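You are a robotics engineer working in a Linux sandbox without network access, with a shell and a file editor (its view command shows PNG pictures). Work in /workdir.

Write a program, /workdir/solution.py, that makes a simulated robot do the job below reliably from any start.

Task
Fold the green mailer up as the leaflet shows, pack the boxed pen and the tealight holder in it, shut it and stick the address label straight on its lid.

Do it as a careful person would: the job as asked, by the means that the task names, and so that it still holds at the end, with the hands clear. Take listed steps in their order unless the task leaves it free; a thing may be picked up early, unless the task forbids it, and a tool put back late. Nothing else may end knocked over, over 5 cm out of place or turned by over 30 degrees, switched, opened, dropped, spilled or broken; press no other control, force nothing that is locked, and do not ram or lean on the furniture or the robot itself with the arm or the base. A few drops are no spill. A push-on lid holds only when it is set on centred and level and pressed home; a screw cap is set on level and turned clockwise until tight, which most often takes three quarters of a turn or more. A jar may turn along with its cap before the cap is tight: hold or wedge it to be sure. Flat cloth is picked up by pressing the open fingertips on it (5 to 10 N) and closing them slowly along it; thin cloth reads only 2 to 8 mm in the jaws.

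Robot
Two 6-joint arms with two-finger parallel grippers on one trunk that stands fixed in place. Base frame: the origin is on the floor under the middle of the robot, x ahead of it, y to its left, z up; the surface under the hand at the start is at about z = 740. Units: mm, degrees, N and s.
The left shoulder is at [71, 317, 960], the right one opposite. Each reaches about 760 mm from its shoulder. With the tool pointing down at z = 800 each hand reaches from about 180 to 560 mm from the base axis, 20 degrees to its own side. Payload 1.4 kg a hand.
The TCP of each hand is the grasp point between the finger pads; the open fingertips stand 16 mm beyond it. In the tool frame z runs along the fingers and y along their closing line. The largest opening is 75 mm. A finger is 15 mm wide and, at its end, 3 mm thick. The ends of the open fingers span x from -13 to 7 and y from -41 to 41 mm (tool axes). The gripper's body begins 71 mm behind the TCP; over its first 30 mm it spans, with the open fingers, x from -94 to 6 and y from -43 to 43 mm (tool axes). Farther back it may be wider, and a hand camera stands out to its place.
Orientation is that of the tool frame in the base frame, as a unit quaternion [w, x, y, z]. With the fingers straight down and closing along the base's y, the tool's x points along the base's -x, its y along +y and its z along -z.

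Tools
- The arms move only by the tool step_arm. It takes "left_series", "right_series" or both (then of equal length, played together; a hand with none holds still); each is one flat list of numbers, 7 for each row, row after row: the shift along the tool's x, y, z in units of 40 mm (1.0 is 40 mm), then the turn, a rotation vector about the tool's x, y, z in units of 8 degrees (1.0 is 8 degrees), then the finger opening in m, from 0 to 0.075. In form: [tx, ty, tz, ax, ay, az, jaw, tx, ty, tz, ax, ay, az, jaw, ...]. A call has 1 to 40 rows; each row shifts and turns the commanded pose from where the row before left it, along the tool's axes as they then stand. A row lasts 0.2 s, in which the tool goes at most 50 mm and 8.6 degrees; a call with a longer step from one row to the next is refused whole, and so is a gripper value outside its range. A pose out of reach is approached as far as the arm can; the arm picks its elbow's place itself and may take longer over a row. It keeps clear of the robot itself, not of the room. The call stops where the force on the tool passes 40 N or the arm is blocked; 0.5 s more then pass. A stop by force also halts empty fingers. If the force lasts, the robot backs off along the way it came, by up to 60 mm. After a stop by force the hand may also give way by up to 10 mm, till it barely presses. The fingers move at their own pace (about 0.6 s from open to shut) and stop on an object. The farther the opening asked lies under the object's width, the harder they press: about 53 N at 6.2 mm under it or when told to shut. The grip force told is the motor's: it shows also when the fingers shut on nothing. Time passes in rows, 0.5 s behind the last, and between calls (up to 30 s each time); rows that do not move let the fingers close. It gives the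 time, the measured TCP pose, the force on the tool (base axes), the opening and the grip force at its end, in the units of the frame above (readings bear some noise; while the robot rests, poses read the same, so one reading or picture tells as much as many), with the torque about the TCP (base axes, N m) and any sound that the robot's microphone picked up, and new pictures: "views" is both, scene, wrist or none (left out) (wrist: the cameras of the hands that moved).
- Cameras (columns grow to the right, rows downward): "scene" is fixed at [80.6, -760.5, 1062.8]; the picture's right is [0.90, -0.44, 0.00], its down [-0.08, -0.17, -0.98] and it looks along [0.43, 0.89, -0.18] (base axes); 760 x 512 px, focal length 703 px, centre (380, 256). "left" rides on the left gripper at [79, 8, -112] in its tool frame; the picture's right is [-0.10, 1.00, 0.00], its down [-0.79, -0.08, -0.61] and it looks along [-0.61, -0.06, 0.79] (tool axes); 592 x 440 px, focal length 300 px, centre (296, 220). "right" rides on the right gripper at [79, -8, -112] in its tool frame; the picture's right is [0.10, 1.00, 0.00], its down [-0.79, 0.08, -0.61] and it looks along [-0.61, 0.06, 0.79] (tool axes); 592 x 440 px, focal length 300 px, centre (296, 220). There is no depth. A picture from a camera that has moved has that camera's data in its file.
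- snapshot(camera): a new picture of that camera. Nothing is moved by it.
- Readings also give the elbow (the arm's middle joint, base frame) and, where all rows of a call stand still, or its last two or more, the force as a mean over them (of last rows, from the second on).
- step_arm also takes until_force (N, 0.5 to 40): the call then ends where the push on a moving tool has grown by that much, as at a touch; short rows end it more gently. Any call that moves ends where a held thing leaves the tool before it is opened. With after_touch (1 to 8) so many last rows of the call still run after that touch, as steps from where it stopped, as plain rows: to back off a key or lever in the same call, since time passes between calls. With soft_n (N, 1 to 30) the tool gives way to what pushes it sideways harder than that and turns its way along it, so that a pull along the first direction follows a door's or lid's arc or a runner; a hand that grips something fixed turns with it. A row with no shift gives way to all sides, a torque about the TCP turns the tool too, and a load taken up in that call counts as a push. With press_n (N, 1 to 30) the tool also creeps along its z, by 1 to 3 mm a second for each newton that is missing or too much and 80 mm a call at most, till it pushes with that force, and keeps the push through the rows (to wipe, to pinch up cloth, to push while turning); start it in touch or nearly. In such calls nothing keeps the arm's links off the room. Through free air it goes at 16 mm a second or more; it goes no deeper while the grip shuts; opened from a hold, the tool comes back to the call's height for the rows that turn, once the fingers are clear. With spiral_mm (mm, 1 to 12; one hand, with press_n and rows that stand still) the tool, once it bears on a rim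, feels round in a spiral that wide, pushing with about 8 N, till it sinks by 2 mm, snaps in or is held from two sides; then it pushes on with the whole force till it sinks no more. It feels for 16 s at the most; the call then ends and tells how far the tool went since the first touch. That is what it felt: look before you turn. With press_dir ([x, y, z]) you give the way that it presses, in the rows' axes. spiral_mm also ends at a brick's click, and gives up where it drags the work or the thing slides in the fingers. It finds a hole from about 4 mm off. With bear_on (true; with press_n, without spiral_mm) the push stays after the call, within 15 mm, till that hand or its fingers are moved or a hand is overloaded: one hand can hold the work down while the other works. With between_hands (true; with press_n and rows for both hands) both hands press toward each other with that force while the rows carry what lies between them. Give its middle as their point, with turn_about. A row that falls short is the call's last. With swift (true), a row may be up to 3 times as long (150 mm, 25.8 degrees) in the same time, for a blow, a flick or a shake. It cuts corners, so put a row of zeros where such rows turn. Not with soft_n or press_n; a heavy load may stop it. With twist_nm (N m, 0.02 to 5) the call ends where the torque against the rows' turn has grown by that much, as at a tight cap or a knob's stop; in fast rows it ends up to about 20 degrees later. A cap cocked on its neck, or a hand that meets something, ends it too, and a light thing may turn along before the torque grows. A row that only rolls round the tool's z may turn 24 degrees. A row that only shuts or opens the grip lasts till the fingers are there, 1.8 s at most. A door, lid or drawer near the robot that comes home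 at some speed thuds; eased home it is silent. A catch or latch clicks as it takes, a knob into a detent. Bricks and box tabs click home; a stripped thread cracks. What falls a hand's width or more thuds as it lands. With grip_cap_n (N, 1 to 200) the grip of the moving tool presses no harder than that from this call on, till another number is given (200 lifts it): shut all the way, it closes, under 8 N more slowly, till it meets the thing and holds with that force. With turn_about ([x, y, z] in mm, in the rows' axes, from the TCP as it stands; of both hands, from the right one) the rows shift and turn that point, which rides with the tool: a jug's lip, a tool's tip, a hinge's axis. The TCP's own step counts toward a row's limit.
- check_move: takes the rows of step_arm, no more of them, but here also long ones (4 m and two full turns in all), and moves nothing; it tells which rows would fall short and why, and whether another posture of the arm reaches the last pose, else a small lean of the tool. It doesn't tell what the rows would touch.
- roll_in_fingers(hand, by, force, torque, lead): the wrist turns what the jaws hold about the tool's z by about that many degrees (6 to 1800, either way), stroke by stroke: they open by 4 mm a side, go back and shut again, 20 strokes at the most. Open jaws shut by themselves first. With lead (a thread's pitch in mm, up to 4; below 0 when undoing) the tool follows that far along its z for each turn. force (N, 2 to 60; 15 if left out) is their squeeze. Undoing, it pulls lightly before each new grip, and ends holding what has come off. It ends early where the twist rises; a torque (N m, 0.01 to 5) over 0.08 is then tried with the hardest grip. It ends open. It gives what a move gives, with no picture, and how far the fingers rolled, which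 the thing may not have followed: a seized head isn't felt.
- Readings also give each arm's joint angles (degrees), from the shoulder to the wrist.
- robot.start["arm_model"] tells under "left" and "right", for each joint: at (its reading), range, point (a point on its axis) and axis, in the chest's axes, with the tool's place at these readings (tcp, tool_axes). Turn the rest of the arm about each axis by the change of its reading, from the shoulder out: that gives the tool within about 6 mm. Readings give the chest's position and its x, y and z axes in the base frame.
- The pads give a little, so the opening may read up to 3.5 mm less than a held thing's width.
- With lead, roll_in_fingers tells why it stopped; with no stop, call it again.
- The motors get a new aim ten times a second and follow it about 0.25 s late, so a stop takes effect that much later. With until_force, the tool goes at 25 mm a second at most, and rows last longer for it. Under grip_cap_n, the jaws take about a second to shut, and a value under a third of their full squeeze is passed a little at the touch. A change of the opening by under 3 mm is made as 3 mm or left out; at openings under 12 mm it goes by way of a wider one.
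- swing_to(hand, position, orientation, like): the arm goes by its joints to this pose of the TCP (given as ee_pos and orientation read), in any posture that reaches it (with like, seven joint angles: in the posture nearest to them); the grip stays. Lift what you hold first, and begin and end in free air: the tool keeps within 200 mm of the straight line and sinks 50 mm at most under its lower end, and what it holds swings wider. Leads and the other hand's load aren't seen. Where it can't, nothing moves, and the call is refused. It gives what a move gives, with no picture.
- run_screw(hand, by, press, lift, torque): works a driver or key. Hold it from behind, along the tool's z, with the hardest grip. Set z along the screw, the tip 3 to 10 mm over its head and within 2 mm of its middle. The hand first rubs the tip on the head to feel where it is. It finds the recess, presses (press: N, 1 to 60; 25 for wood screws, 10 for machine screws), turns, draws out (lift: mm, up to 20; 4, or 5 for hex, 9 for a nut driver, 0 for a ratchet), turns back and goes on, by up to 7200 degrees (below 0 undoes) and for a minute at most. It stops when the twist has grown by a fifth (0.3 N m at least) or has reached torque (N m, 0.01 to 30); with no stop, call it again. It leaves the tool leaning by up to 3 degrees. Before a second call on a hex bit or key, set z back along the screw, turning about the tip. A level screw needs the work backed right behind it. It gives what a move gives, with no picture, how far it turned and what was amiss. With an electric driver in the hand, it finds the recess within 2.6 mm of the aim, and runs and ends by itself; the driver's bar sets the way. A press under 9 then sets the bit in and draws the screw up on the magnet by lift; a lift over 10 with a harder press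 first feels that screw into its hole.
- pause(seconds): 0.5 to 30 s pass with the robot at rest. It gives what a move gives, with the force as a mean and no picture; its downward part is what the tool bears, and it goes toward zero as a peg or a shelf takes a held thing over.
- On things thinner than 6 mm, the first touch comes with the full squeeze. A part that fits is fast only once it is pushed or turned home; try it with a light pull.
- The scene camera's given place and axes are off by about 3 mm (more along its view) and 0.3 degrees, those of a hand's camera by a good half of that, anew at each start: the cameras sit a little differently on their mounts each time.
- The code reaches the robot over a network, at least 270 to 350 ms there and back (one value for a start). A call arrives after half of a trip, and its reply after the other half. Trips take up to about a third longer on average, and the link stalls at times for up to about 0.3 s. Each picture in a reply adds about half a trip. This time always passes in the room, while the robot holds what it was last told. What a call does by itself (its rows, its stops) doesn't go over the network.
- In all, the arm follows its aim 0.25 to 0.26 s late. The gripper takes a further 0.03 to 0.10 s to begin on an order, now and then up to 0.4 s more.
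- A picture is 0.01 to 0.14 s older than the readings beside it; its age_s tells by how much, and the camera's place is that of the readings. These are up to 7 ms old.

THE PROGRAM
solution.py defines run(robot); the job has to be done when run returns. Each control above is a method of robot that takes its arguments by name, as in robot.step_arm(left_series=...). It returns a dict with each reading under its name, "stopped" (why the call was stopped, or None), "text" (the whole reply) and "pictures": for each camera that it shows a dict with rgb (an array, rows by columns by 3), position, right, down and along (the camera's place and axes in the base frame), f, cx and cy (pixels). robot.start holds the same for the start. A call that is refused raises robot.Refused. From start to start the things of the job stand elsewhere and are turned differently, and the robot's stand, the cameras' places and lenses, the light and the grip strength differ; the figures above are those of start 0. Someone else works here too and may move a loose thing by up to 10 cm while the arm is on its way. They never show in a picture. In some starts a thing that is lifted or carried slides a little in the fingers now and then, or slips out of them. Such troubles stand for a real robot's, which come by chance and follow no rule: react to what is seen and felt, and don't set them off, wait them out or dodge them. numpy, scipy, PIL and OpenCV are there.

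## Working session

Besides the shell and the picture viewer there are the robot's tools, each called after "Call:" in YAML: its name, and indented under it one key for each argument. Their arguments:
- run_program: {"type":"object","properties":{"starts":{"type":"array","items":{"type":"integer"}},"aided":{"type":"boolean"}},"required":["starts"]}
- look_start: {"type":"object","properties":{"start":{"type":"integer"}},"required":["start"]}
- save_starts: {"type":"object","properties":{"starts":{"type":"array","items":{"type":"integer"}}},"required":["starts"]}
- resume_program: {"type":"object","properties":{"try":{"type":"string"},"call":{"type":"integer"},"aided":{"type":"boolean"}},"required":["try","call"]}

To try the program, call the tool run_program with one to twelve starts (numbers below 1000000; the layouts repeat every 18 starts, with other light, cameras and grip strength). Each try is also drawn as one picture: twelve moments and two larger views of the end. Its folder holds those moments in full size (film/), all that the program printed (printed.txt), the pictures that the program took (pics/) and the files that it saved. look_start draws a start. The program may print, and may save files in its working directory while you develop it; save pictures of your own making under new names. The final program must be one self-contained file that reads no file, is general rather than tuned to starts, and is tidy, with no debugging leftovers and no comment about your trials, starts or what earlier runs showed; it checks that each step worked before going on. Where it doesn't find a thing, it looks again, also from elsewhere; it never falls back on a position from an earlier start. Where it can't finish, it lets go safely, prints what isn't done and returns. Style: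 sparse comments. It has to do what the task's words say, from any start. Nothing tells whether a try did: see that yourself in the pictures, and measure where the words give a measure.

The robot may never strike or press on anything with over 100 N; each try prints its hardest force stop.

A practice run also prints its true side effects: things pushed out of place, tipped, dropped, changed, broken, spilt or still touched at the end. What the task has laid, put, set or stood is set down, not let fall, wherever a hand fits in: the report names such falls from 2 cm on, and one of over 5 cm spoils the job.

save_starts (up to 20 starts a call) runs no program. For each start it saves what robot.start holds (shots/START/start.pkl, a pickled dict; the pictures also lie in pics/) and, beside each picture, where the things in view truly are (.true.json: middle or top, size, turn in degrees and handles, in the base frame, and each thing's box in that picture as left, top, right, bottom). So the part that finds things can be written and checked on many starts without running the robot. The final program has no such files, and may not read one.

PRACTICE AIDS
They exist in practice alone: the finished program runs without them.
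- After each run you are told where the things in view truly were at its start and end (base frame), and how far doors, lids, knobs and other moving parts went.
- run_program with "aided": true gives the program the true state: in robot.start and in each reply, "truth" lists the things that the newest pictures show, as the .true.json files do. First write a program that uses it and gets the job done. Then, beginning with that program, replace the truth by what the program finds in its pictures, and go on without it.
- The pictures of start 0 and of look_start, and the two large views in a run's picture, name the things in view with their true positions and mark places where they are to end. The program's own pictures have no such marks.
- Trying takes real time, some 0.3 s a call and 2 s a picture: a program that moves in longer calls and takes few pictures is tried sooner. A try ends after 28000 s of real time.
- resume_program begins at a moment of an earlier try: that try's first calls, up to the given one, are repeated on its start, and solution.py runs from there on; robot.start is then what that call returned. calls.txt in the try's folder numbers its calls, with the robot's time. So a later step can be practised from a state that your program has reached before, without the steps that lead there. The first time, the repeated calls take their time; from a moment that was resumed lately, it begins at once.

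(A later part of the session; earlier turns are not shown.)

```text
truly, at the end (base frame, mm): green mailer middle [417.0, 44.0, 741.0], turned -83.0 degrees; address label middle [413.0, 26.0, 810.0], turned -84.0 degrees; label feeder middle [421.0, -306.0, 777.0], turned -63.0 degrees; order board middle [377.0, 439.0, 744.0], turned -147.0 degrees; green mailer left wall top middle [405.0, 138.0, 811.0], turned to 85.9 degrees (shut 90.0, open 0.0); green mailer left outer wall middle [404.0, 141.0, 776.0], turned to 89.6 degrees (shut 90.0, open 0.0); green mailer left inner wall middle [405.0, 134.0, 777.0], turned to 93.5 degrees (shut 90.0, open 0.0); green mailer left lid wing middle [408.0, 124.0, 783.0], turned to 103.1 degrees (shut 90.0, open 0.0); green mailer right wall top middle [429.0, -51.0, 811.0], turned to 83.4 degrees (shut 90.0, open 0.0); green mailer lid middle [417.0, 44.0, 808.0], turned to 91.3 degrees (shut 90.0, open 0.0); green mailer right front ear middle [396.0, -55.0, 775.0], turned to 89.5 degrees (shut 90.0, open 0.0); green mailer front wall middle [358.0, 36.0, 776.0], turned to 89.3 degrees (shut 90.0, open 0.0); green mailer tuck flap middle [361.0, 37.0, 775.0], turned to 88.4 degrees (shut 90.0, open 0.0); green mailer right outer wall middle [429.0, -54.0, 776.0], turned to 89.6 degrees (shut 90.0, open 0.0); green mailer right inner wall middle [428.0, -47.0, 777.0], turned to 96.0 degrees (shut 90.0, open 0.0); green mailer right lid wing middle [429.0, -41.0, 782.0], turned to 92.8 degrees (shut 90.0, open 0.0)
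truly, parts that move: green mailer left lid wing turns from 90 (shut) to 0 (open) degrees: 0 at the start, 0 to 172 on the way, 103.1 at the end; green mailer left back ear turns from 90 (shut) to 0 (open) degrees: 0 at the start, -40.2 to 172 on the way, 89.5 at the end; green mailer lid turns from 90 (shut) to 0 (open) degrees: -0 at the start, -2.6 to 91.5 on the way, 91.3 at the end; green mailer left front ear turns from 90 (shut) to 0 (open) degrees: -0 at the start, -34.7 to 171.3 on the way, 89.5 at the end; green mailer tuck flap turns from 90 (shut) to 0 (open) degrees: -0 at the start, -0 to 122.5 on the way, 88.4 at the end; green mailer back wall turns from 90 (shut) to 0 (open) degrees: -0 at the start, -0 to 142.3 on the way, 91 at the end; green mailer front wall turns from 90 (shut) to 0 (open) degrees: 0 at the start, 0 to 151 on the way, 89.3 at the end; green mailer left outer wall turns from 90 (shut) to 0 (open) degrees: -0 at the start, -0.3 to 90.4 on the way, 89.6 at the end
calls 25 87 115 160 193 216 230 267 300 301

start 204: the program ran to its end; ended at 831 s after 266 calls; force stops 0; side effects: none; picture: runs/105_start204/film.png
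truly, at the start (base frame, mm): green mailer middle [393.0, -124.0, 741.0], turned -71.0 degrees; boxed pen middle [396.0, 350.0, 758.0], turned 18.0 degrees; green mailer inside top [397.0, -123.0, 743.0], turned -71.0 degrees; tealight holder middle [439.0, 269.0, 759.0], turned 16.0 degrees; address label middle [424.0, -467.0, 815.0], turned -68.0 degrees; green mailer front wall middle [305.0, -154.0, 741.0], turned to 0.0 degrees (shut 90.0, open 0.0); green mailer left front ear middle [267.0, -38.0, 741.0], turned to -0.0 degrees (shut 90.0, open 0.0); green mailer left inner wall middle [327.0, 73.0, 741.0], turned to 0.0 degrees (shut 90.0, open 0.0); green mailer left wall top middle [339.0, 38.0, 741.0], turned to 0.0 degrees (shut 90.0, open 0.0); green mailer right front ear middle [345.0, -268.0, 741.0], turned to -0.0 degrees (shut 90.0, open 0.0); green mailer left outer wall middle [351.0, 2.0, 741.0], turned to -0.0 degrees (shut 90.0, open 0.0); green mailer right outer wall middle [436.0, -250.0, 741.0], turned to -0.0 degrees (shut 90.0, open 0.0); green mailer back wall middle [482.0, -94.0, 741.0], turned to -0.0 degrees (shut 90.0, open 0.0); green mailer right wall top middle [448.0, -286.0, 741.0], turned to 0.0 degrees (shut 90.0, open 0.0); green mailer left back ear middle [442.0, 20.0, 741.0], turned to 0.0 degrees (shut 90.0, open 0.0); green mailer right back ear middle [519.0, -209.0, 741.0], turned to 0.0 degrees (shut 90.0, open 0.0)
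truly, at the end (base frame, mm): green mailer middle [391.0, -9.0, 741.0], turned -90.0 degrees; address label middle [389.0, -26.0, 810.0], turned -88.0 degrees; order board middle [411.0, 303.0, 744.0], turned 16.0 degrees; label feeder middle [461.0, -452.0, 777.0], turned -68.0 degrees; green mailer right wall top middle [391.0, -104.0, 811.0], turned to 80.0 degrees (shut 90.0, open 0.0); green mailer left wall top middle [391.0, 86.0, 811.0], turned to 80.5 degrees (shut 90.0, open 0.0); green mailer right front ear middle [359.0, -104.0, 775.0], turned to 89.5 degrees (shut 90.0, open 0.0); green mailer right outer wall middle [391.0, -107.0, 776.0], turned to 89.7 degrees (shut 90.0, open 0.0); green mailer right inner wall middle [391.0, -100.0, 778.0], turned to 99.3 degrees (shut 90.0, open 0.0); green mailer left outer wall middle [391.0, 90.0, 776.0], turned to 89.7 degrees (shut 90.0, open 0.0); green mailer left inner wall middle [391.0, 83.0, 778.0], turned to 98.8 degrees (shut 90.0, open 0.0); green mailer left lid wing middle [392.0, 72.0, 783.0], turned to 103.1 degrees (shut 90.0, open 0.0); green mailer lid middle [392.0, -9.0, 808.0], turned to 91.3 degrees (shut 90.0, open 0.0); green mailer front wall middle [332.0, -9.0, 776.0], turned to 89.3 degrees (shut 90.0, open 0.0); green mailer tuck flap middle [335.0, -9.0, 775.0], turned to 88.4 degrees (shut 90.0, open 0.0); green mailer back wall middle [450.0, -9.0, 776.0], turned to 91.0 degrees (shut 90.0, open 0.0)
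truly, parts that move: green mailer front wall turns from 90 (shut) to 0 (open) degrees: 0 at the start, 0 to 153.2 on the way, 89.3 at the end; green mailer left front ear turns from 90 (shut) to 0 (open) degrees: -0 at the start, -41.3 to 171.6 on the way, 89.5 at the end; green mailer left inner wall turns from 90 (shut) to 0 (open) degrees: 0 at the start, 0 to 110.9 on the way, 98.8 at the end; green mailer left wall top turns from 90 (shut) to 0 (open) degrees: 0 at the start, 0 to 99.2 on the way, 80.5 at the end; green mailer right front ear turns from 90 (shut) to 0 (open) degrees: -0 at the start, -41.7 to 172 on the way, 89.5 at the end; green mailer left outer wall turns from 90 (shut) to 0 (open) degrees: -0 at the start, -0.5 to 90.4 on the way, 89.7 at the end; green mailer right outer wall turns from 90 (shut) to 0 (open) degrees: -0 at the start, -0 to 90.4 on the way, 89.7 at the end; green mailer back wall turns from 90 (shut) to 0 (open) degrees: -0 at the start, -0 to 142.1 on the way, 91 at the end
calls 27 56 85 123 155 180 192 229 265 266

start 205: the program ran to its end; ended at 842 s after 269 calls; force stops 0; side effects: none; picture: runs/105_start205/film.png
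truly, at the start (base frame, mm): green mailer middle [405.0, -99.0, 741.0], turned -61.0 degrees; boxed pen middle [473.0, 287.0, 758.0], turned 134.0 degrees; green mailer inside top [408.0, -97.0, 743.0], turned -61.0 degrees; tealight holder middle [526.0, 363.0, 759.0], turned 132.0 degrees; address label middle [321.0, -441.0, 815.0], turned -96.0 degrees; green mailer front wall middle [323.0, -145.0, 741.0], turned to 0.0 degrees (shut 90.0, open 0.0); green mailer right front ear middle [383.0, -250.0, 741.0], turned to -0.0 degrees (shut 90.0, open 0.0); green mailer right outer wall middle [470.0, -215.0, 741.0], turned to -0.0 degrees (shut 90.0, open 0.0); green mailer right wall top middle [488.0, -249.0, 741.0], turned to 0.0 degrees (shut 90.0, open 0.0); green mailer left inner wall middle [304.0, 83.0, 741.0], turned to 0.0 degrees (shut 90.0, open 0.0); green mailer left wall top middle [322.0, 50.0, 741.0], turned to 0.0 degrees (shut 90.0, open 0.0); green mailer left front ear middle [265.0, -38.0, 741.0], turned to -0.0 degrees (shut 90.0, open 0.0); green mailer right inner wall middle [506.0, -281.0, 741.0], turned to 0.0 degrees (shut 90.0, open 0.0); green mailer left outer wall middle [340.0, 17.0, 741.0], turned to -0.0 degrees (shut 90.0, open 0.0); green mailer back wall middle [487.0, -54.0, 741.0], turned to -0.0 degrees (shut 90.0, open 0.0); green mailer right back ear middle [544.0, -160.0, 741.0], turned to 0.0 degrees (shut 90.0, open 0.0)
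truly, at the end (base frame, mm): green mailer middle [397.0, -3.0, 741.0], turned -90.0 degrees; address label middle [392.0, -25.0, 810.0], turned -86.0 degrees; label feeder middle [361.0, -445.0, 777.0], turned -96.0 degrees; green mailer right wall top middle [397.0, -98.0, 811.0], turned to 84.4 degrees (shut 90.0, open 0.0); order board middle [510.0, 321.0, 744.0], turned 132.0 degrees; green mailer right front ear middle [364.0, -98.0, 775.0], turned to 89.5 degrees (shut 90.0, open 0.0); green mailer left wall top middle [396.0, 92.0, 811.0], turned to 80.2 degrees (shut 90.0, open 0.0); green mailer right outer wall middle [397.0, -102.0, 776.0], turned to 89.6 degrees (shut 90.0, open 0.0); green mailer right inner wall middle [397.0, -95.0, 777.0], turned to 95.0 degrees (shut 90.0, open 0.0); green mailer right lid wing middle [398.0, -89.0, 782.0], turned to 92.2 degrees (shut 90.0, open 0.0); green mailer left outer wall middle [396.0, 95.0, 776.0], turned to 89.7 degrees (shut 90.0, open 0.0); green mailer left inner wall middle [396.0, 88.0, 778.0], turned to 99.2 degrees (shut 90.0, open 0.0); green mailer left lid wing middle [397.0, 78.0, 783.0], turned to 103.1 degrees (shut 90.0, open 0.0); green mailer lid middle [397.0, -3.0, 808.0], turned to 91.2 degrees (shut 90.0, open 0.0); green mailer front wall middle [337.0, -3.0, 776.0], turned to 89.3 degrees (shut 90.0, open 0.0); green mailer tuck flap middle [340.0, -3.0, 775.0], turned to 88.4 degrees (shut 90.0, open 0.0)
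truly, parts that move: green mailer front wall turns from 90 (shut) to 0 (open) degrees: 0 at the start, -0.1 to 150.9 on the way, 89.3 at the end; green mailer right front ear turns from 90 (shut) to 0 (open) degrees: -0 at the start, -34.1 to 172 on the way, 89.5 at the end; green mailer right outer wall turns from 90 (shut) to 0 (open) degrees: -0 at the start, -0 to 90.4 on the way, 89.6 at the end; green mailer right wall top turns from 90 (shut) to 0 (open) degrees: 0 at the start, 0 to 98 on the way, 84.4 at the end; green mailer left inner wall turns from 90 (shut) to 0 (open) degrees: 0 at the start, 0 to 105.3 on the way, 99.2 at the end; green mailer left wall top turns from 90 (shut) to 0 (open) degrees: 0 at the start, 0 to 99.6 on the way, 80.2 at the end; green mailer left front ear turns from 90 (shut) to 0 (open) degrees: -0 at the start, -33.4 to 171.8 on the way, 89.5 at the end; green mailer right inner wall turns from 90 (shut) to 0 (open) degrees: 0 at the start, 0 to 105.3 on the way, 95 at the end
calls 27 62 93 131 163 186 198 235 268 269

start 206: the program ran to its end; ended at 765 s after 244 calls; force stops 0; side effects: none; picture: runs/105_start206/film.png
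truly, at the start (base frame, mm): green mailer middle [336.0, 7.0, 741.0], turned -57.0 degrees; boxed pen middle [238.0, 454.0, 758.0], turned 40.0 degrees; green mailer inside top [340.0, 9.0, 743.0], turned -57.0 degrees; tealight holder middle [310.0, 395.0, 759.0], turned 38.0 degrees; address label middle [224.0, -367.0, 815.0], turned -96.0 degrees; green mailer front wall middle [259.0, -45.0, 741.0], turned to 0.0 degrees (shut 90.0, open 0.0); green mailer left front ear middle [193.0, 57.0, 741.0], turned to -0.0 degrees (shut 90.0, open 0.0); green mailer left outer wall middle [263.0, 118.0, 741.0], turned to -0.0 degrees (shut 90.0, open 0.0); green mailer right front ear middle [326.0, -145.0, 741.0], turned to -0.0 degrees (shut 90.0, open 0.0); green mailer back wall middle [415.0, 58.0, 741.0], turned to -0.0 degrees (shut 90.0, open 0.0); green mailer left wall top middle [243.0, 149.0, 741.0], turned to 0.0 degrees (shut 90.0, open 0.0); green mailer right outer wall middle [410.0, -104.0, 741.0], turned to -0.0 degrees (shut 90.0, open 0.0); green mailer left back ear middle [347.0, 159.0, 741.0], turned to 0.0 degrees (shut 90.0, open 0.0); green mailer left inner wall middle [222.0, 181.0, 741.0], turned to 0.0 degrees (shut 90.0, open 0.0); green mailer right wall top middle [430.0, -136.0, 741.0], turned to 0.0 degrees (shut 90.0, open 0.0); green mailer right back ear middle [480.0, -44.0, 741.0], turned to 0.0 degrees (shut 90.0, open 0.0)
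truly, at the end (base frame, mm): green mailer middle [419.0, 40.0, 741.0], turned -82.0 degrees; address label middle [420.0, 21.0, 810.0], turned -79.0 degrees; label feeder middle [263.0, -371.0, 777.0], turned -96.0 degrees; order board middle [269.0, 414.0, 744.0], turned 38.0 degrees; green mailer left wall top middle [406.0, 134.0, 811.0], turned to 79.2 degrees (shut 90.0, open 0.0); green mailer left outer wall middle [406.0, 138.0, 776.0], turned to 89.7 degrees (shut 90.0, open 0.0); green mailer left inner wall middle [407.0, 131.0, 778.0], turned to 100.1 degrees (shut 90.0, open 0.0); green mailer left lid wing middle [409.0, 121.0, 783.0], turned to 103.1 degrees (shut 90.0, open 0.0); green mailer right wall top middle [432.0, -54.0, 811.0], turned to 81.3 degrees (shut 90.0, open 0.0); green mailer right front ear middle [399.0, -59.0, 775.0], turned to 89.5 degrees (shut 90.0, open 0.0); green mailer lid middle [419.0, 40.0, 808.0], turned to 91.2 degrees (shut 90.0, open 0.0); green mailer front wall middle [360.0, 32.0, 776.0], turned to 89.3 degrees (shut 90.0, open 0.0); green mailer tuck flap middle [363.0, 32.0, 775.0], turned to 88.4 degrees (shut 90.0, open 0.0); green mailer right outer wall middle [432.0, -58.0, 776.0], turned to 89.7 degrees (shut 90.0, open 0.0); green mailer right inner wall middle [431.0, -51.0, 778.0], turned to 98.0 degrees (shut 90.0, open 0.0); green mailer back wall middle [477.0, 48.0, 776.0], turned to 91.1 degrees (shut 90.0, open 0.0)
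truly, parts that move: green mailer front wall turns from 90 (shut) to 0 (open) degrees: 0 at the start, -0.1 to 152.6 on the way, 89.3 at the end; green mailer left front ear turns from 90 (shut) to 0 (open) degrees: -0 at the start, -39 to 172 on the way, 89.5 at the end; green mailer left outer wall turns from 90 (shut) to 0 (open) degrees: -0 at the start, -0.2 to 90.4 on the way, 89.7 at the end; green mailer right front ear turns from 90 (shut) to 0 (open) degrees: -0 at the start, -39.7 to 172 on the way, 89.5 at the end; green mailer back wall turns from 90 (shut) to 0 (open) degrees: -0 at the start, -0 to 141.6 on the way, 91.1 at the end; green mailer left wall top turns from 90 (shut) to 0 (open) degrees: 0 at the start, 0 to 99.4 on the way, 79.2 at the end; green mailer right outer wall turns from 90 (shut) to 0 (open) degrees: -0 at the start, -0 to 90.4 on the way, 89.7 at the end; green mailer left back ear turns from 90 (shut) to 0 (open) degrees: 0 at the start, -35.1 to 171.2 on the way, 90 at the end
calls 24 43 72 111 142 166 179 216 243 244

start 208: the program ran to its end; ended at 826 s after 272 calls; force stops 0; side effects: none; picture: runs/105_start208/film.png
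truly, at the start (base frame, mm): green mailer middle [293.0, -54.0, 741.0], turned -74.0 degrees; boxed pen middle [465.0, 404.0, 758.0], turned -6.0 degrees; green mailer inside top [296.0, -53.0, 743.0], turned -74.0 degrees; tealight holder middle [472.0, 312.0, 759.0], turned -8.0 degrees; address label middle [244.0, -358.0, 815.0], turned -105.0 degrees; green mailer right outer wall middle [329.0, -182.0, 741.0], turned to -0.0 degrees (shut 90.0, open 0.0); green mailer right wall top middle [340.0, -218.0, 741.0], turned to 0.0 degrees (shut 90.0, open 0.0); green mailer right back ear middle [415.0, -145.0, 741.0], turned to 0.0 degrees (shut 90.0, open 0.0); green mailer right front ear middle [237.0, -196.0, 741.0], turned to -0.0 degrees (shut 90.0, open 0.0); green mailer back wall middle [383.0, -28.0, 741.0], turned to -0.0 degrees (shut 90.0, open 0.0); green mailer front wall middle [203.0, -80.0, 741.0], turned to 0.0 degrees (shut 90.0, open 0.0); green mailer right inner wall middle [350.0, -254.0, 741.0], turned to 0.0 degrees (shut 90.0, open 0.0); green mailer left inner wall middle [235.0, 146.0, 741.0], turned to 0.0 degrees (shut 90.0, open 0.0); green mailer left wall top middle [245.0, 110.0, 741.0], turned to 0.0 degrees (shut 90.0, open 0.0); green mailer right lid wing middle [502.0, -111.0, 741.0], turned to 0.0 degrees (shut 90.0, open 0.0); green mailer left outer wall middle [256.0, 74.0, 741.0], turned to -0.0 degrees (shut 90.0, open 0.0)
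truly, at the end (base frame, mm): green mailer middle [417.0, 25.0, 741.0], turned -85.0 degrees; address label middle [421.0, 6.0, 810.0], turned -82.0 degrees; label feeder middle [283.0, -370.0, 777.0], turned -108.0 degrees; order board middle [458.0, 354.0, 744.0], turned -8.0 degrees; green mailer left wall top middle [409.0, 120.0, 811.0], turned to 86.8 degrees (shut 90.0, open 0.0); green mailer left outer wall middle [409.0, 123.0, 776.0], turned to 89.6 degrees (shut 90.0, open 0.0); green mailer left inner wall middle [409.0, 116.0, 777.0], turned to 92.6 degrees (shut 90.0, open 0.0); green mailer left lid wing middle [411.0, 106.0, 783.0], turned to 103.1 degrees (shut 90.0, open 0.0); green mailer right wall top middle [426.0, -70.0, 811.0], turned to 88.1 degrees (shut 90.0, open 0.0); green mailer right front ear middle [393.0, -73.0, 775.0], turned to 89.5 degrees (shut 90.0, open 0.0); green mailer right outer wall middle [426.0, -73.0, 776.0], turned to 89.6 degrees (shut 90.0, open 0.0); green mailer right inner wall middle [426.0, -66.0, 777.0], turned to 91.3 degrees (shut 90.0, open 0.0); green mailer right lid wing middle [426.0, -60.0, 782.0], turned to 92.2 degrees (shut 90.0, open 0.0); green mailer lid middle [418.0, 25.0, 808.0], turned to 91.2 degrees (shut 90.0, open 0.0); green mailer front wall middle [358.0, 20.0, 776.0], turned to 89.3 degrees (shut 90.0, open 0.0); green mailer tuck flap middle [361.0, 20.0, 775.0], turned to 88.4 degrees (shut 90.0, open 0.0)
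truly, parts that move: green mailer right outer wall turns from 90 (shut) to 0 (open) degrees: -0 at the start, -0 to 90.4 on the way, 89.6 at the end; green mailer right wall top turns from 90 (shut) to 0 (open) degrees: 0 at the start, -0.1 to 98.6 on the way, 88.1 at the end; green mailer right back ear turns from 90 (shut) to 0 (open) degrees: 0 at the start, -1.1 to 170.6 on the way, 89.5 at the end; green mailer right front ear turns from 90 (shut) to 0 (open) degrees: -0 at the start, -56.2 to 172 on the way, 89.5 at the end; green mailer back wall turns from 90 (shut) to 0 (open) degrees: -0 at the start, -0 to 142.1 on the way, 91.1 at the end; green mailer front wall turns from 90 (shut) to 0 (open) degrees: 0 at the start, 0 to 158 on the way, 89.3 at the end; green mailer right inner wall turns from 90 (shut) to 0 (open) degrees: 0 at the start, 0 to 110.5 on the way, 91.3 at the end; green mailer left inner wall turns from 90 (shut) to 0 (open) degrees: 0 at the start, 0 to 105.7 on the way, 92.6 at the end
calls 25 51 89 133 171 196 209 246 271 272

start 213: the program ran to its end; ended at 821 s after 259 calls; force stops 0; side effects: none; picture: runs/105_start213/film.png
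truly, at the start (base frame, mm): green mailer middle [402.0, 53.0, 741.0], turned -123.0 degrees; boxed pen middle [515.0, 401.0, 758.0], turned -84.0 degrees; green mailer inside top [405.0, 51.0, 743.0], turned -123.0 degrees; tealight holder middle [427.0, 374.0, 759.0], turned -86.0 degrees; address label middle [321.0, -381.0, 815.0], turned -123.0 degrees; green mailer right wall top middle [308.0, -90.0, 741.0], turned to 0.0 degrees (shut 90.0, open 0.0); green mailer right inner wall middle [288.0, -121.0, 741.0], turned to 0.0 degrees (shut 90.0, open 0.0); green mailer right outer wall middle [329.0, -58.0, 741.0], turned to -0.0 degrees (shut 90.0, open 0.0); green mailer right front ear middle [259.0, 2.0, 741.0], turned to -0.0 degrees (shut 90.0, open 0.0); green mailer right back ear middle [413.0, -99.0, 741.0], turned to 0.0 degrees (shut 90.0, open 0.0); green mailer front wall middle [324.0, 104.0, 741.0], turned to 0.0 degrees (shut 90.0, open 0.0); order board middle [465.0, 397.0, 744.0], turned -86.0 degrees; green mailer back wall middle [480.0, 2.0, 741.0], turned to -0.0 degrees (shut 90.0, open 0.0); green mailer right lid wing middle [496.0, -143.0, 741.0], turned to 0.0 degrees (shut 90.0, open 0.0); green mailer lid middle [557.0, -49.0, 741.0], turned to -0.0 degrees (shut 90.0, open 0.0); green mailer left front ear middle [391.0, 205.0, 741.0], turned to -0.0 degrees (shut 90.0, open 0.0)
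truly, at the end (base frame, mm): green mailer middle [439.0, 51.0, 741.0], turned -80.0 degrees; address label middle [442.0, 31.0, 810.0], turned -78.0 degrees; label feeder middle [355.0, -402.0, 777.0], turned -124.0 degrees; order board middle [465.0, 397.0, 744.0], turned -86.0 degrees; green mailer left wall top middle [423.0, 145.0, 811.0], turned to 80.2 degrees (shut 90.0, open 0.0); green mailer left outer wall middle [422.0, 148.0, 776.0], turned to 89.7 degrees (shut 90.0, open 0.0); green mailer left inner wall middle [423.0, 141.0, 778.0], turned to 99.1 degrees (shut 90.0, open 0.0); green mailer left lid wing middle [426.0, 132.0, 783.0], turned to 103.1 degrees (shut 90.0, open 0.0); green mailer lid middle [439.0, 51.0, 808.0], turned to 91.3 degrees (shut 90.0, open 0.0); green mailer front wall middle [380.0, 41.0, 776.0], turned to 89.3 degrees (shut 90.0, open 0.0); green mailer tuck flap middle [383.0, 42.0, 775.0], turned to 88.4 degrees (shut 90.0, open 0.0); green mailer right front ear middle [423.0, -48.0, 775.0], turned to 89.5 degrees (shut 90.0, open 0.0); green mailer right wall top middle [455.0, -42.0, 811.0], turned to 79.9 degrees (shut 90.0, open 0.0); green mailer right outer wall middle [456.0, -46.0, 776.0], turned to 89.7 degrees (shut 90.0, open 0.0); green mailer right inner wall middle [455.0, -39.0, 778.0], turned to 99.4 degrees (shut 90.0, open 0.0); green mailer back wall middle [496.0, 61.0, 776.0], turned to 91.0 degrees (shut 90.0, open 0.0)
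truly, parts that move: green mailer right wall top turns from 90 (shut) to 0 (open) degrees: 0 at the start, 0 to 99.4 on the way, 79.9 at the end; green mailer right inner wall turns from 90 (shut) to 0 (open) degrees: 0 at the start, 0 to 102.5 on the way, 99.4 at the end; green mailer right outer wall turns from 90 (shut) to 0 (open) degrees: -0 at the start, -0 to 90.4 on the way, 89.7 at the end; green mailer right front ear turns from 90 (shut) to 0 (open) degrees: -0 at the start, -39.8 to 172 on the way, 89.5 at the end; green mailer right back ear turns from 90 (shut) to 0 (open) degrees: 0 at the start, -36 to 171.8 on the way, 89.5 at the end; green mailer front wall turns from 90 (shut) to 0 (open) degrees: 0 at the start, 0 to 152.7 on the way, 89.3 at the end; green mailer back wall turns from 90 (shut) to 0 (open) degrees: -0 at the start, -0 to 141.5 on the way, 91 at the end; green mailer right lid wing turns from 90 (shut) to 0 (open) degrees: 0 at the start, -1.4 to 172 on the way, 92.2 at the end
calls 27 65 93 132 163 176 190 227 258 259

start 214: the program ran to its end; ended at 847 s after 270 calls; force stops 0; side effects: none; picture: runs/105_start214/film.png
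truly, at the start (base frame, mm): green mailer middle [319.0, 114.0, 741.0], turned -69.0 degrees; boxed pen middle [517.0, 513.0, 758.0], turned -32.0 degrees; green mailer inside top [323.0, 115.0, 743.0], turned -69.0 degrees; tealight holder middle [483.0, 427.0, 759.0], turned -34.0 degrees; address label middle [342.0, -307.0, 815.0], turned -94.0 degrees; green mailer right front ear middle [277.0, -33.0, 741.0], turned to -0.0 degrees (shut 90.0, open 0.0); green mailer right outer wall middle [367.0, -11.0, 741.0], turned to -0.0 degrees (shut 90.0, open 0.0); green mailer right wall top middle [381.0, -46.0, 741.0], turned to 0.0 degrees (shut 90.0, open 0.0); green mailer front wall middle [232.0, 80.0, 741.0], turned to 0.0 degrees (shut 90.0, open 0.0); green mailer right inner wall middle [394.0, -81.0, 741.0], turned to 0.0 degrees (shut 90.0, open 0.0); green mailer right back ear middle [449.0, 33.0, 741.0], turned to 0.0 degrees (shut 90.0, open 0.0); green mailer back wall middle [407.0, 147.0, 741.0], turned to -0.0 degrees (shut 90.0, open 0.0); green mailer left front ear middle [190.0, 194.0, 741.0], turned to -0.0 degrees (shut 90.0, open 0.0); green mailer left inner wall middle [245.0, 308.0, 741.0], turned to 0.0 degrees (shut 90.0, open 0.0); green mailer left outer wall middle [272.0, 238.0, 741.0], turned to -0.0 degrees (shut 90.0, open 0.0); green mailer right lid wing middle [533.0, 75.0, 741.0], turned to 0.0 degrees (shut 90.0, open 0.0)
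truly, at the end (base frame, mm): green mailer middle [414.0, 43.0, 741.0], turned -83.0 degrees; address label middle [415.0, 23.0, 810.0], turned -85.0 degrees; label feeder middle [381.0, -310.0, 777.0], turned -94.0 degrees; green mailer left wall top middle [403.0, 137.0, 811.0], turned to 81.4 degrees (shut 90.0, open 0.0); green mailer left outer wall middle [402.0, 141.0, 776.0], turned to 89.7 degrees (shut 90.0, open 0.0); green mailer left inner wall middle [403.0, 134.0, 778.0], turned to 97.9 degrees (shut 90.0, open 0.0); green mailer left lid wing middle [405.0, 124.0, 783.0], turned to 103.1 degrees (shut 90.0, open 0.0); order board middle [489.0, 471.0, 744.0], turned -34.0 degrees; green mailer right wall top middle [425.0, -52.0, 811.0], turned to 80.8 degrees (shut 90.0, open 0.0); green mailer lid middle [414.0, 43.0, 808.0], turned to 91.2 degrees (shut 90.0, open 0.0); green mailer front wall middle [355.0, 36.0, 776.0], turned to 89.3 degrees (shut 90.0, open 0.0); green mailer right outer wall middle [425.0, -55.0, 776.0], turned to 89.7 degrees (shut 90.0, open 0.0); green mailer tuck flap middle [358.0, 36.0, 775.0], turned to 88.4 degrees (shut 90.0, open 0.0); green mailer right inner wall middle [424.0, -48.0, 778.0], turned to 98.5 degrees (shut 90.0, open 0.0); green mailer back wall middle [472.0, 50.0, 776.0], turned to 91.1 degrees (shut 90.0, open 0.0)
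truly, parts that move: green mailer right front ear turns from 90 (shut) to 0 (open) degrees: -0 at the start, -41.9 to 171.3 on the way, 89.5 at the end; green mailer right outer wall turns from 90 (shut) to 0 (open) degrees: -0 at the start, -0.8 to 90.4 on the way, 89.7 at the end; green mailer right wall top turns from 90 (shut) to 0 (open) degrees: 0 at the start, 0 to 99.1 on the way, 80.8 at the end; green mailer front wall turns from 90 (shut) to 0 (open) degrees: 0 at the start, -0.3 to 153.4 on the way, 89.3 at the end; green mailer right inner wall turns from 90 (shut) to 0 (open) degrees: 0 at the start, -0.1 to 110.8 on the way, 98.5 at the end; green mailer right back ear turns from 90 (shut) to 0 (open) degrees: 0 at the start, -1.1 to 170.6 on the way, 89.5 at the end; green mailer back wall turns from 90 (shut) to 0 (open) degrees: -0 at the start, -0 to 141.7 on the way, 91.1 at the end; green mailer left front ear turns from 90 (shut) to 0 (open) degrees: -0 at the start, -42.1 to 172 on the way, 89.5 at the end
calls 25 53 86 127 159 188 202 239 269 270
```

```bash
cd /workdir && cp -r src old/src_run105; for d in runs/105_start*; do echo "== $d"; grep -E "TROUBLE|MOVED|  ! " $d/trace.txt | grep -v -E "held thing|click" | cut -c1-220; grep -E "turn_wall.*(Lw|Rw|lid)=" $d/trace.txt | cut -c1-160 | head -3; done
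```

```text
== runs/105_start198
  ! 135 the right forearm leant on something, up to 6 N
  ! 136 the right forearm leant on something, up to 5 N
  ! 152 stopped in row 3 (right hand): the arm was blocked; the commanded pose is now the measured one FL [0.8, -0.5, 0.0] FR [-0.7, -2.6, 4.3]
== runs/105_start199
  ! 27 right hand out of reach, approached as far as the arm can: row 10 (row 10: the arm would meet the robot's body; short by 16.0 mm and 5.0 degrees)
50 turn_wall:1651 L e 1,-2,-3 F -3,1,14 g2 dM 2,-32,-6 back=142 Lbe=-35 Lw=-2
== runs/105_start200
  ! 163 the right forearm leant on something, up to 6 N
== runs/105_start201
84 turn_wall:1651 L e 7,-16,-6 F -3,0,13 g2 dM -10,-43,-9 Lbe=-35 Lw=-18 back=142
105 turn_wall:1651 R e 3,8,-2 F -3,-4,4 g2 dM -19,16,-8 back=65 front=55 lid=0 Rfe=18
== runs/105_start202
TROUBLE @198 the tealight holder is not in the box <lambda>:2412 pack:2058
49 turn_wall:1651 L e 4,-20,-8 F -6,-1,16 g2 dM -12,-49,-11 back=141 Lbe=-33 Lw=-26
== runs/105_start203
  ! 153 stopped in row 2 (left hand): the force on the tool passed its limit at 40 N (the readings are from after the stop); the commanded FL [-0.7, 0.9, 0.4] FR [2.4, 0.7, -0.2]
  ! 173 the right forearm leant on something, up to 5 N
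  ! 174 the right forearm leant on something, up to 4 N
== runs/105_start204
  ! 72 the right forearm leant on something, up to 4 N
52 turn_wall:1651 L e 11,-12,-3 F -6,0,12 g2 dM 0,-29,-2 back=142 Lbe=-35 Lw=-20
73 turn_wall:1651 R e 1,9,-1 F -2,1,6 g2 dM 8,-20,-17 front=126 Rfe=-7 lid=0
== runs/105_start205
== runs/105_start206
  ! 124 the right forearm leant on something, up to 5 N
== runs/105_start208
  ! 164 stopped in row 2 (right hand): the arm was blocked; the commanded pose is now the measured one FL [0.4, 0.3, -0.6] FR [-2.7, -2.7, 7.3]
== runs/105_start213
  ! 145 the right forearm leant on something, up to 4 N
== runs/105_start214
```

```bash
cd /workdir && cat src/00_head.py src/40_rig.py
```

```text
"""Folds the green mailer, packs the pen and the tealight holder, shuts it and labels it."""
import contextlib
import copy
import functools
import itertools
import re

import cv2
import numpy as np
from scipy import ndimage
from scipy.optimize import least_squares
from scipy.sparse.csgraph import dijkstra
from scipy.spatial.transform import Rotation

DESK = 740.0
UP, FREE = np.array([0.0, 0.0, 1.0]), np.zeros(3)


class Failed(Exception):
    pass


class FellShort(Failed):
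    pass


def vec(*a):
    return np.array(a, float)


def unit(v):
    return v / np.linalg.norm(v)


def wrap(a):
    return (a + 180.0) % 360.0 - 180.0


def cosd(a):
    return np.cos(np.radians(a))


def sind(a):
    return np.sin(np.radians(a))


def atan2d(y, x):
    return np.degrees(np.arctan2(y, x))


def rx(a):
    c, s = cosd(a), sind(a)
    return np.array([[1, 0, 0], [0, c, -s], [0, s, c]])


def ry(a):
    c, s = cosd(a), sind(a)
    return np.array([[c, 0, s], [0, 1, 0], [-s, 0, c]])


def rz(a):
    c, s = cosd(a), sind(a)
    return np.array([[c, -s, 0], [s, c, 0], [0, 0, 1]])


def rot(v):
    return cv2.Rodrigues(np.radians(np.asarray(v, float)))[0]


def rotvec(R):
    w = vec(R[2, 1] - R[1, 2], R[0, 2] - R[2, 0], R[1, 0] - R[0, 1]) / 2
    s, c = np.linalg.norm(w), (np.trace(R) - 1) / 2
    if c < -0.9:
        return np.degrees(Rotation.from_matrix(R).as_rotvec())
    return w * atan2d(s, c) / max(s, 1e-12)


def pose(p=(0, 0, 0), R=np.eye(3)):
    T = np.eye(4)
    T[:3, :3], T[:3, 3] = R, p
    return T


def inv(T):
    return pose(-T[:3, :3].T @ T[:3, 3], T[:3, :3].T)


def apply(T, P):
    return np.asarray(P, float) @ T[:3, :3].T + T[:3, 3]


def shifted(T, d):
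    return pose(T[:3, 3] + d, T[:3, :3])


def blend(A, B, s):
    turn = rot(s * rotvec(A[:3, :3].T @ B[:3, :3]))
    return pose(A[:3, 3] + s * (B[:3, 3] - A[:3, 3]), A[:3, :3] @ turn)


def apart(A, B):
    return np.linalg.norm(A[:3, 3] - B[:3, 3]), np.linalg.norm(rotvec(A[:3, :3].T @ B[:3, :3]))


def turn_about(point, turn):
    R = rot(turn)
    return pose(point - R @ np.asarray(point, float), R)


def grid(*axes):
    return np.stack(np.meshgrid(*axes, indexing='ij'), -1).reshape(-1, len(axes)).astype(float)


def ramp(x, table):
    """The row for x in a table whose first column rises."""
    table = np.array(table, float)
    return [np.interp(x, table[:, 0], column) for column in table.T[1:]]


def lying(place, z=DESK):
    """The frame, or frames, of something at x, y and yaw."""
    x, y, yaw = np.moveaxis(np.asarray(place, float), -1, 0)
    T = np.zeros(x.shape + (4, 4)) + pose(UP * z)
    T[..., 0, 3], T[..., 1, 3], T[..., 1, 0], T[..., 0, 1] = x, y, sind(yaw), -sind(yaw)
    T[..., 0, 0] = T[..., 1, 1] = cosd(yaw)
    return T
# ---------------------------------------------------------------- moving the arms

LAG = vec(0.15, 0.34, 0.25, 0.22, 0.2, 0.2)
STIFFNESS = vec(80, 80, 80, 30, 25, 25)
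PARK = {side: pose((300, 340 * SIDE[side], 950), rz(-20 * SIDE[side]) @ ry(-10) @ DOWN) for side in SIDE}


def touch(point, R, x=0.0, y=0.0):
    """The pose that brings the fingertips, or a spot beside them, to a point."""
    return pose(np.asarray(point, float) - R @ (TIP + vec(x, y, 0)), R)


def eased(side, T, error):
    """The joint readings for a pose; at the end of its reach the hand leans a little about its fingertips."""
    for turns in [[FREE]] + [size * np.vstack([np.eye(3), -np.eye(3)]) for size in (2, 4, 6, 9, 12)]:
        joints, margin = max((joints_for(side, T @ turn_about(TIP, turn), error) for turn in turns), key=lambda option: option[1])
        if margin > 0:
            return joints
    raise Failed(f'the {side} arm does not reach there')


class Arm:
    def __init__(self, side, reply):
        self.side, self.jaw, self.load = side, 75.0, []
        self.reset(reply)

    def reset(self, reply):
        self.command = read_pose(reply, self.side)
        self.joints = solve_arm(self.side, self.command)[0]
        self.lean, self.trim, self.push, self.rests = np.zeros(6), np.zeros(6), np.zeros(3), 0.2

    def rested(self, reply):
        """Where the free hand comes to rest tells what pose the robot is really aiming at."""
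        self.rests += 1
        expected, found = chain(self.side, self.joints + self.trim)[0], read_pose(reply, self.side)
        nearer = blend(expected, found, max(0.15, 1 / self.rests, 1 - 3 / (apart(expected, found)[0] + 0.1)))
        self.command = nearer @ inv(expected) @ self.command

    def lead_in(self, steps):
        joints, jaw, push = steps[0]
        return [(self.joints + s * (joints - self.joints), jaw, s * push) for s in (0.25, 0.5, 0.75)] + steps

    def row(self, joints, jaw, push):
        """Rows that take the joints there, allowing for their friction and for a push on something."""
        self.lean = np.clip(self.lean + (joints - self.joints) / 0.15, -1, 1)
        self.trim = self.trim * np.exp(-np.abs(joints - self.joints) / 10)
        self.joints, self.jaw, self.push = joints, jaw, push
        T, points, axes = chain(self.side, joints)
        torque = np.cross(axes, apply(T, TIP) - points) @ push / 1000
        goal = chain(self.side, joints + self.lean * LAG + self.trim + np.degrees(torque / STIFFNESS))[0]
        goal = blend(self.command, goal, 1 / max(1, *np.divide(apart(self.command, goal), (49, 8.4))))
        step, self.command = inv(self.command) @ goal, goal
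        return list(step[:3, 3] / 40) + list(rotvec(step[:3, :3]) / 8) + [np.clip(jaw, 0, 75) / 1000]


class Rig:
    """The robot, moved by true poses. A way is a list of stops: pose, jaw opening and push."""

    def __init__(self, robot):
        self.robot, self.reply = robot, robot.start
        self.arms = {side: Arm(side, self.reply) for side in SIDE}
        self.track, self.desk, self.places, self.clicks = Tracker(), None, {}, 0
        self.holder = self.taken_at = self.slant = self.labelling = None

    def read_joints(self, side):
        return solve_arm(side, read_pose(self.reply, side))[0]

    def tool(self, side):
        return true_pose(side, self.read_joints(side), self.track.error(side))

    def aim(self, side):
        return true_pose(side, self.arms[side].joints, self.track.error(side))

    def miss(self, side):
        return np.linalg.norm(apply(self.tool(side), TIP) - apply(self.aim(side), TIP))

    def slack(self, side):
        """A hard push that is not felt has been taken back by the robot."""
        push = self.arms[side].push
        return np.linalg.norm(push) > 18 and self.miss(side) < 15 and -push @ self.reply[side + '_wrist_force'] < 0.35 * push @ push

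    def gap(self, side):
        return self.reply[side + '_finger_gap']

    def parts(self, side):
        return arm_parts(side, self.tool(side), self.gap(side))

    def screens(self):
        """What may stand between a camera and the card, apart from the arms."""
        plinth = grid([100, 172], np.linspace(-520, 520, 27), [780, 872], [0])
        feeder = grid([-60, 60], [-43, 99], [0, FEEDER_TOP], [3])
        return [plinth] + [moved(lying(self.places[LABEL]), feeder) for _ in range(LABEL in self.places)]

    def views(self):
        views = [View(name, picture) for name, picture in self.reply.get('pictures', {}).items()]
        for view in views:
            if view.name != 'scene':
                view.joints = self.read_joints(view.name)
                self.track.mount.setdefault(view.name, inv(read_pose(self.reply, view.name)) @ view.given)
            view.T = self.track.camera(view)
            for side in SIDE:
                view.hide(self.parts(side)[:3] if side == view.name else self.parts(side), view.clear)
            view.screened = view.clear.copy()
            view.hide(self.screens(), view.screened)
        return views

    def snap(self, *cameras):
        """Pictures from these cameras; those of the last move are used where there are any."""
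        for camera in cameras:
            pictures = self.reply.get('pictures') or {}
            if camera not in pictures:
                self.reply = {**self.reply, 'pictures': {**pictures, **self.robot.snapshot(camera=camera)['pictures']}}
        return self.views()

    def play(self, steps, watch=False, views=None, **options):
        """Plays lists of (joints, jaw, push), one for each arm that moves, in the same time."""
        count = max(len(s) for s in steps.values())
        steps = {side: [s[k] for k in np.rint(np.linspace(0, len(s) - 1, count)).astype(int)] for side, s in steps.items()}
        if self.holder and self.holder not in steps:
            arm = self.arms[self.holder]
            steps[self.holder] = [(arm.joints, arm.jaw, np.r_[-0.6 * push[:2], arm.push[2]])
                                  for _, _, push in steps[OTHER[self.holder]]]
        while count:
            before = [copy.copy(arm.__dict__) for arm in self.arms.values()]
            series = {side + '_series': [float(n) for step in s[:40] for n in self.arms[side].row(*step)]
                      for side, s in steps.items()}
            if views and count <= 40:
                series['views'] = views
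            try:
                self.reply = self.robot.step_arm(**series, **options)
            except self.robot.Refused as refusal:
                for arm, state in zip(self.arms.values(), before):
                    arm.__dict__ = state
                raise Failed(str(refusal))
            self.clicks += 'click' in self.reply['text']
            stopped = self.reply['stopped'] or 'the arm was blocked' * any(map(self.slack, steps))
            if stopped:
                # A stop takes both commands back to the measured poses, also that of a hand that only holds.
                for side, arm in self.arms.items():
                    if arm.push.any():
                        steps.setdefault(side, [(arm.joints, arm.jaw, arm.push)] * count)
                    arm.reset(self.reply)
                slip = re.search(r'row (\d+).*held thing left', stopped)
                if watch or not slip:
                    raise Failed(stopped)
                steps = {side: self.arms[side].lead_in(s[int(slip[1]) - 1:]) for side, s in steps.items()}
            elif 'short' in self.reply['text']:
                for side in steps:
                    self.arms[side].reset(self.reply)
                raise FellShort('a move fell short')
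            else:
                steps = {side: s[40:] for side, s in steps.items()}
            count = max(len(s) for s in steps.values())

    def line(self, side, way, speed=12.0):
        """Steps along straight lines through the stops of a way."""
        arm, error, offset = self.arms[side], self.track.error(side), pose(TIP)
        last, steps = (self.aim(side) @ offset, arm.jaw, arm.push), []
        for goal in [(T @ offset, jaw, vec(*push)) for T, jaw, push in way]:
            distance, angle = apart(last[0], goal[0])
            count = int(np.ceil(max(distance / speed, angle / 5, abs(goal[1] - last[1]) / 15,
                                    np.linalg.norm(goal[2] - last[2]) / 5, 1)))
            for s in np.arange(1, count + 1) / count:
                joints = eased(side, blend(last[0], goal[0], s) @ inv(offset), error)
                steps.append((joints, last[1] + s * (goal[1] - last[1]), last[2] + s * (goal[2] - last[2])))
            last = goal
        return steps

    def move(self, side, way, speed=12.0, **options):
        self.play({side: self.line(side, way, speed)}, **options)

    def grip(self, side, jaw, rows=3, **options):
        arm = self.arms[side]
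        self.play({side: [(arm.joints, jaw, arm.push)] * rows}, **options)

    def let_go(self, side, jaw=30, back=0.0, up=0.0, **options):
        T, self.holder = self.aim(side), None if self.holder == side else self.holder
        away = shifted(T @ pose((0, 0, -back)), UP * up)
        self.move(side, [(T, max(jaw / 2, self.arms[side].jaw), FREE), (T, jaw, FREE), (away, jaw, FREE)], **options)

    def settle(self, side, within=1.0):
        """Takes up what friction has left between the aim and the free hand."""
        arm = self.arms[side]
        for _ in range(3):
            if self.miss(side) < within:
                return
            arm.trim += np.clip(arm.joints - self.read_joints(side), -1.5, 1.5) * 0.8
            self.play({side: [(arm.joints, arm.jaw, arm.push)]})

    def room(self, side, T, jaw):
        """The least distance of an arm from everything known, for a pose or a stack of poses."""
        parts = arm_parts(side, T, jaw)
        balls = joined(parts[:-1] + [moved(T, load) for load in self.arms[side].load])
        things = self.desk.distance(balls) if self.desk else block_distance(PLINTH, balls[..., :3]) - balls[..., 3]
        gaps = [balls[..., 2] - balls[..., 3] - DESK, card_distance(self.track.frames(), balls), things]
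        return np.min([np.min(gaps, 0).min(-1), between(balls, joined(self.parts(OTHER[side]))) - 14, own_gap(parts)], 0)

    def route(self, side, goal, jaw, berth):
        """Postures that take an arm to the goal through free air."""
        error, start = self.track.error(side), self.aim(side)
        ends = (start, self.room(side, start, self.arms[side].jaw)), (goal, self.room(side, goal, jaw))

        def spare(a, b):
            distance, angle = apart(chain(side, a)[0], chain(side, b)[0])
            T = np.array([true_pose(side, q, error) for q in np.linspace(a, b, 3 + int(max(distance / 18, angle / 8)))[1:]])
            need = [room - 2 + berth / 180 * np.linalg.norm(T[:, :3, 3] - E[:3, 3], axis=1) for E, room in ends]
            return (self.room(side, T, jaw) - np.minimum(np.min(need, 0), berth)).min()

        def retreats(T):
            away = unit(arm_base(side) - T[:3, 3])
            poses = [shifted(T, UP * 60), T @ pose((0, 0, -70)), shifted(T, UP * 130), T @ pose((0, 0, -140)),
                     shifted(T, vec(0, SIDE[side] * 90, 90)), shifted(T, away * 90 + UP * 70)]
            return [q for q, margin in (joints_for(side, P, error) for P in poses) if margin > 1]

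        nodes = [self.arms[side].joints, eased(side, goal, error), solve_arm(side, PARK[side])[0]] + retreats(start) + retreats(goal)
        weights, known = vec(6, 5, 4, 2, 2, 1), {}
        cost = np.array([[20 + np.linalg.norm((a - b) * weights) for b in nodes] for a in nodes])
        while True:
            before, path = dijkstra(cost, indices=0, return_predecessors=True)[1], [1]
            while path[0] != 0:
                path.insert(0, before[path[0]])
            fresh = [leg for leg in zip(path[:-1], path[1:]) if leg not in known]
            if not fresh:
                return [nodes[k] for k in path]
            for i, k in fresh:
                known[i, k] = known[k, i] = spare(nodes[i], nodes[k])
                cost[i, k] = cost[k, i] = cost[i, k] + (known[i, k] < 0) * (3000 - 500 * known[i, k])

    def travel(self, side, goal, jaw=None, pace=1.0, **options):
        """Where the robot keeps an arm from going on, it is tried with a wider berth."""
        jaw = self.arms[side].jaw if jaw is None else jaw
        for berth in (18, 40, 70):
            postures, steps = self.route(side, goal, jaw, berth), []
            for a, b in zip(postures[:-1], postures[1:]):
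                poses = [chain(side, q)[0] for q in np.linspace(a, b, 9)]
                distance, angle = 8 * np.max([apart(A, B) for A, B in zip(poses[:-1], poses[1:])], axis=0)
                count = int(np.ceil(max(distance / 40, angle / 7, 0.01) / pace))
                steps += [(q, jaw, FREE) for q in np.linspace(a, b, count + 1)[1:]]
            with contextlib.suppress(FellShort):
                self.play({side: steps + steps[-1:]}, **options)
                return self.arms[side].rested(self.reply)
        raise Failed(f'the {side} arm finds no way there')

    def park(self, *sides):
        for side in sides:
            if apart(self.aim(side), PARK[side])[0] > 40:
                self.travel(side, PARK[side])


def stance(camera, out=0.0, back=0.0):
    """Fingers down; the camera sticks out toward an angle, and the tool leans outward and back."""
    return rot((-back, out, 0)) @ rz(camera) @ rx(180)


def natural(side, point, lean, spin=0.0, inward=0.0):
    """The fingers at a point, pointing down and away from the shoulder."""
    way = point - arm_base(side)
    return touch(point, rz(atan2d(way[1], way[0]) - inward * SIDE[side]) @ ry(-lean) @ rz(spin * SIDE[side]) @ DOWN)


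def backed(stop, by, jaw):
    return stop[0] @ pose((0, 0, -by)), jaw, FREE


def raised(stop, by, jaw):
    return shifted(stop[0], UP * by), jaw, FREE


def mirrored(side, T):
    return vec(OUT[side], 1, 1, 1)[:, None] * T * vec(1, OUT[side], 1, 1)


class Hand:
    """A hand led in the mailer's frame as the right one would be; the left one does the mirror image."""

    def __init__(self, rig, side):
        self.rig, self.side = rig, side

    @property
    def other(self):
        return Hand(self.rig, OTHER[self.side])

    def travel(self, stop, **options):
        self.rig.travel(self.side, self.rig.track.M @ mirrored(self.side, stop[0]), stop[1], **options)

    def steps(self, way, speed=12.0, places=None):
        frames = lying([self.rig.track.place] * len(way) if places is None else places)
        return self.rig.line(self.side, [(M @ mirrored(self.side, T), jaw, M[:3, :3] @ (vec(OUT[self.side], 1, 1) * push))
                                         for M, (T, jaw, push) in zip(frames, way)], speed)

    def move(self, way, speed=12.0, places=None, **options):
        """With places, the hand takes the mailer along to one for each stop."""
        self.rig.play({self.side: self.steps(way, speed, places)}, **options)
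        if places is not None:
            self.rig.track.x[PLACE] = places[-1]

    def press(self, way, most, speed=6.0):
        """Goes on stop by stop till the hand pushes that hard."""
        with contextlib.suppress(Failed):
            for stop in way:
                self.move([stop], speed)
                if np.linalg.norm(self.rig.reply[self.side + '_wrist_force']) > most:
                    return

    def check_hold(self, what, least=1.0):
        if self.rig.gap(self.side) < least:
            raise Failed(f'the {self.side} hand has not got the {what}')
```

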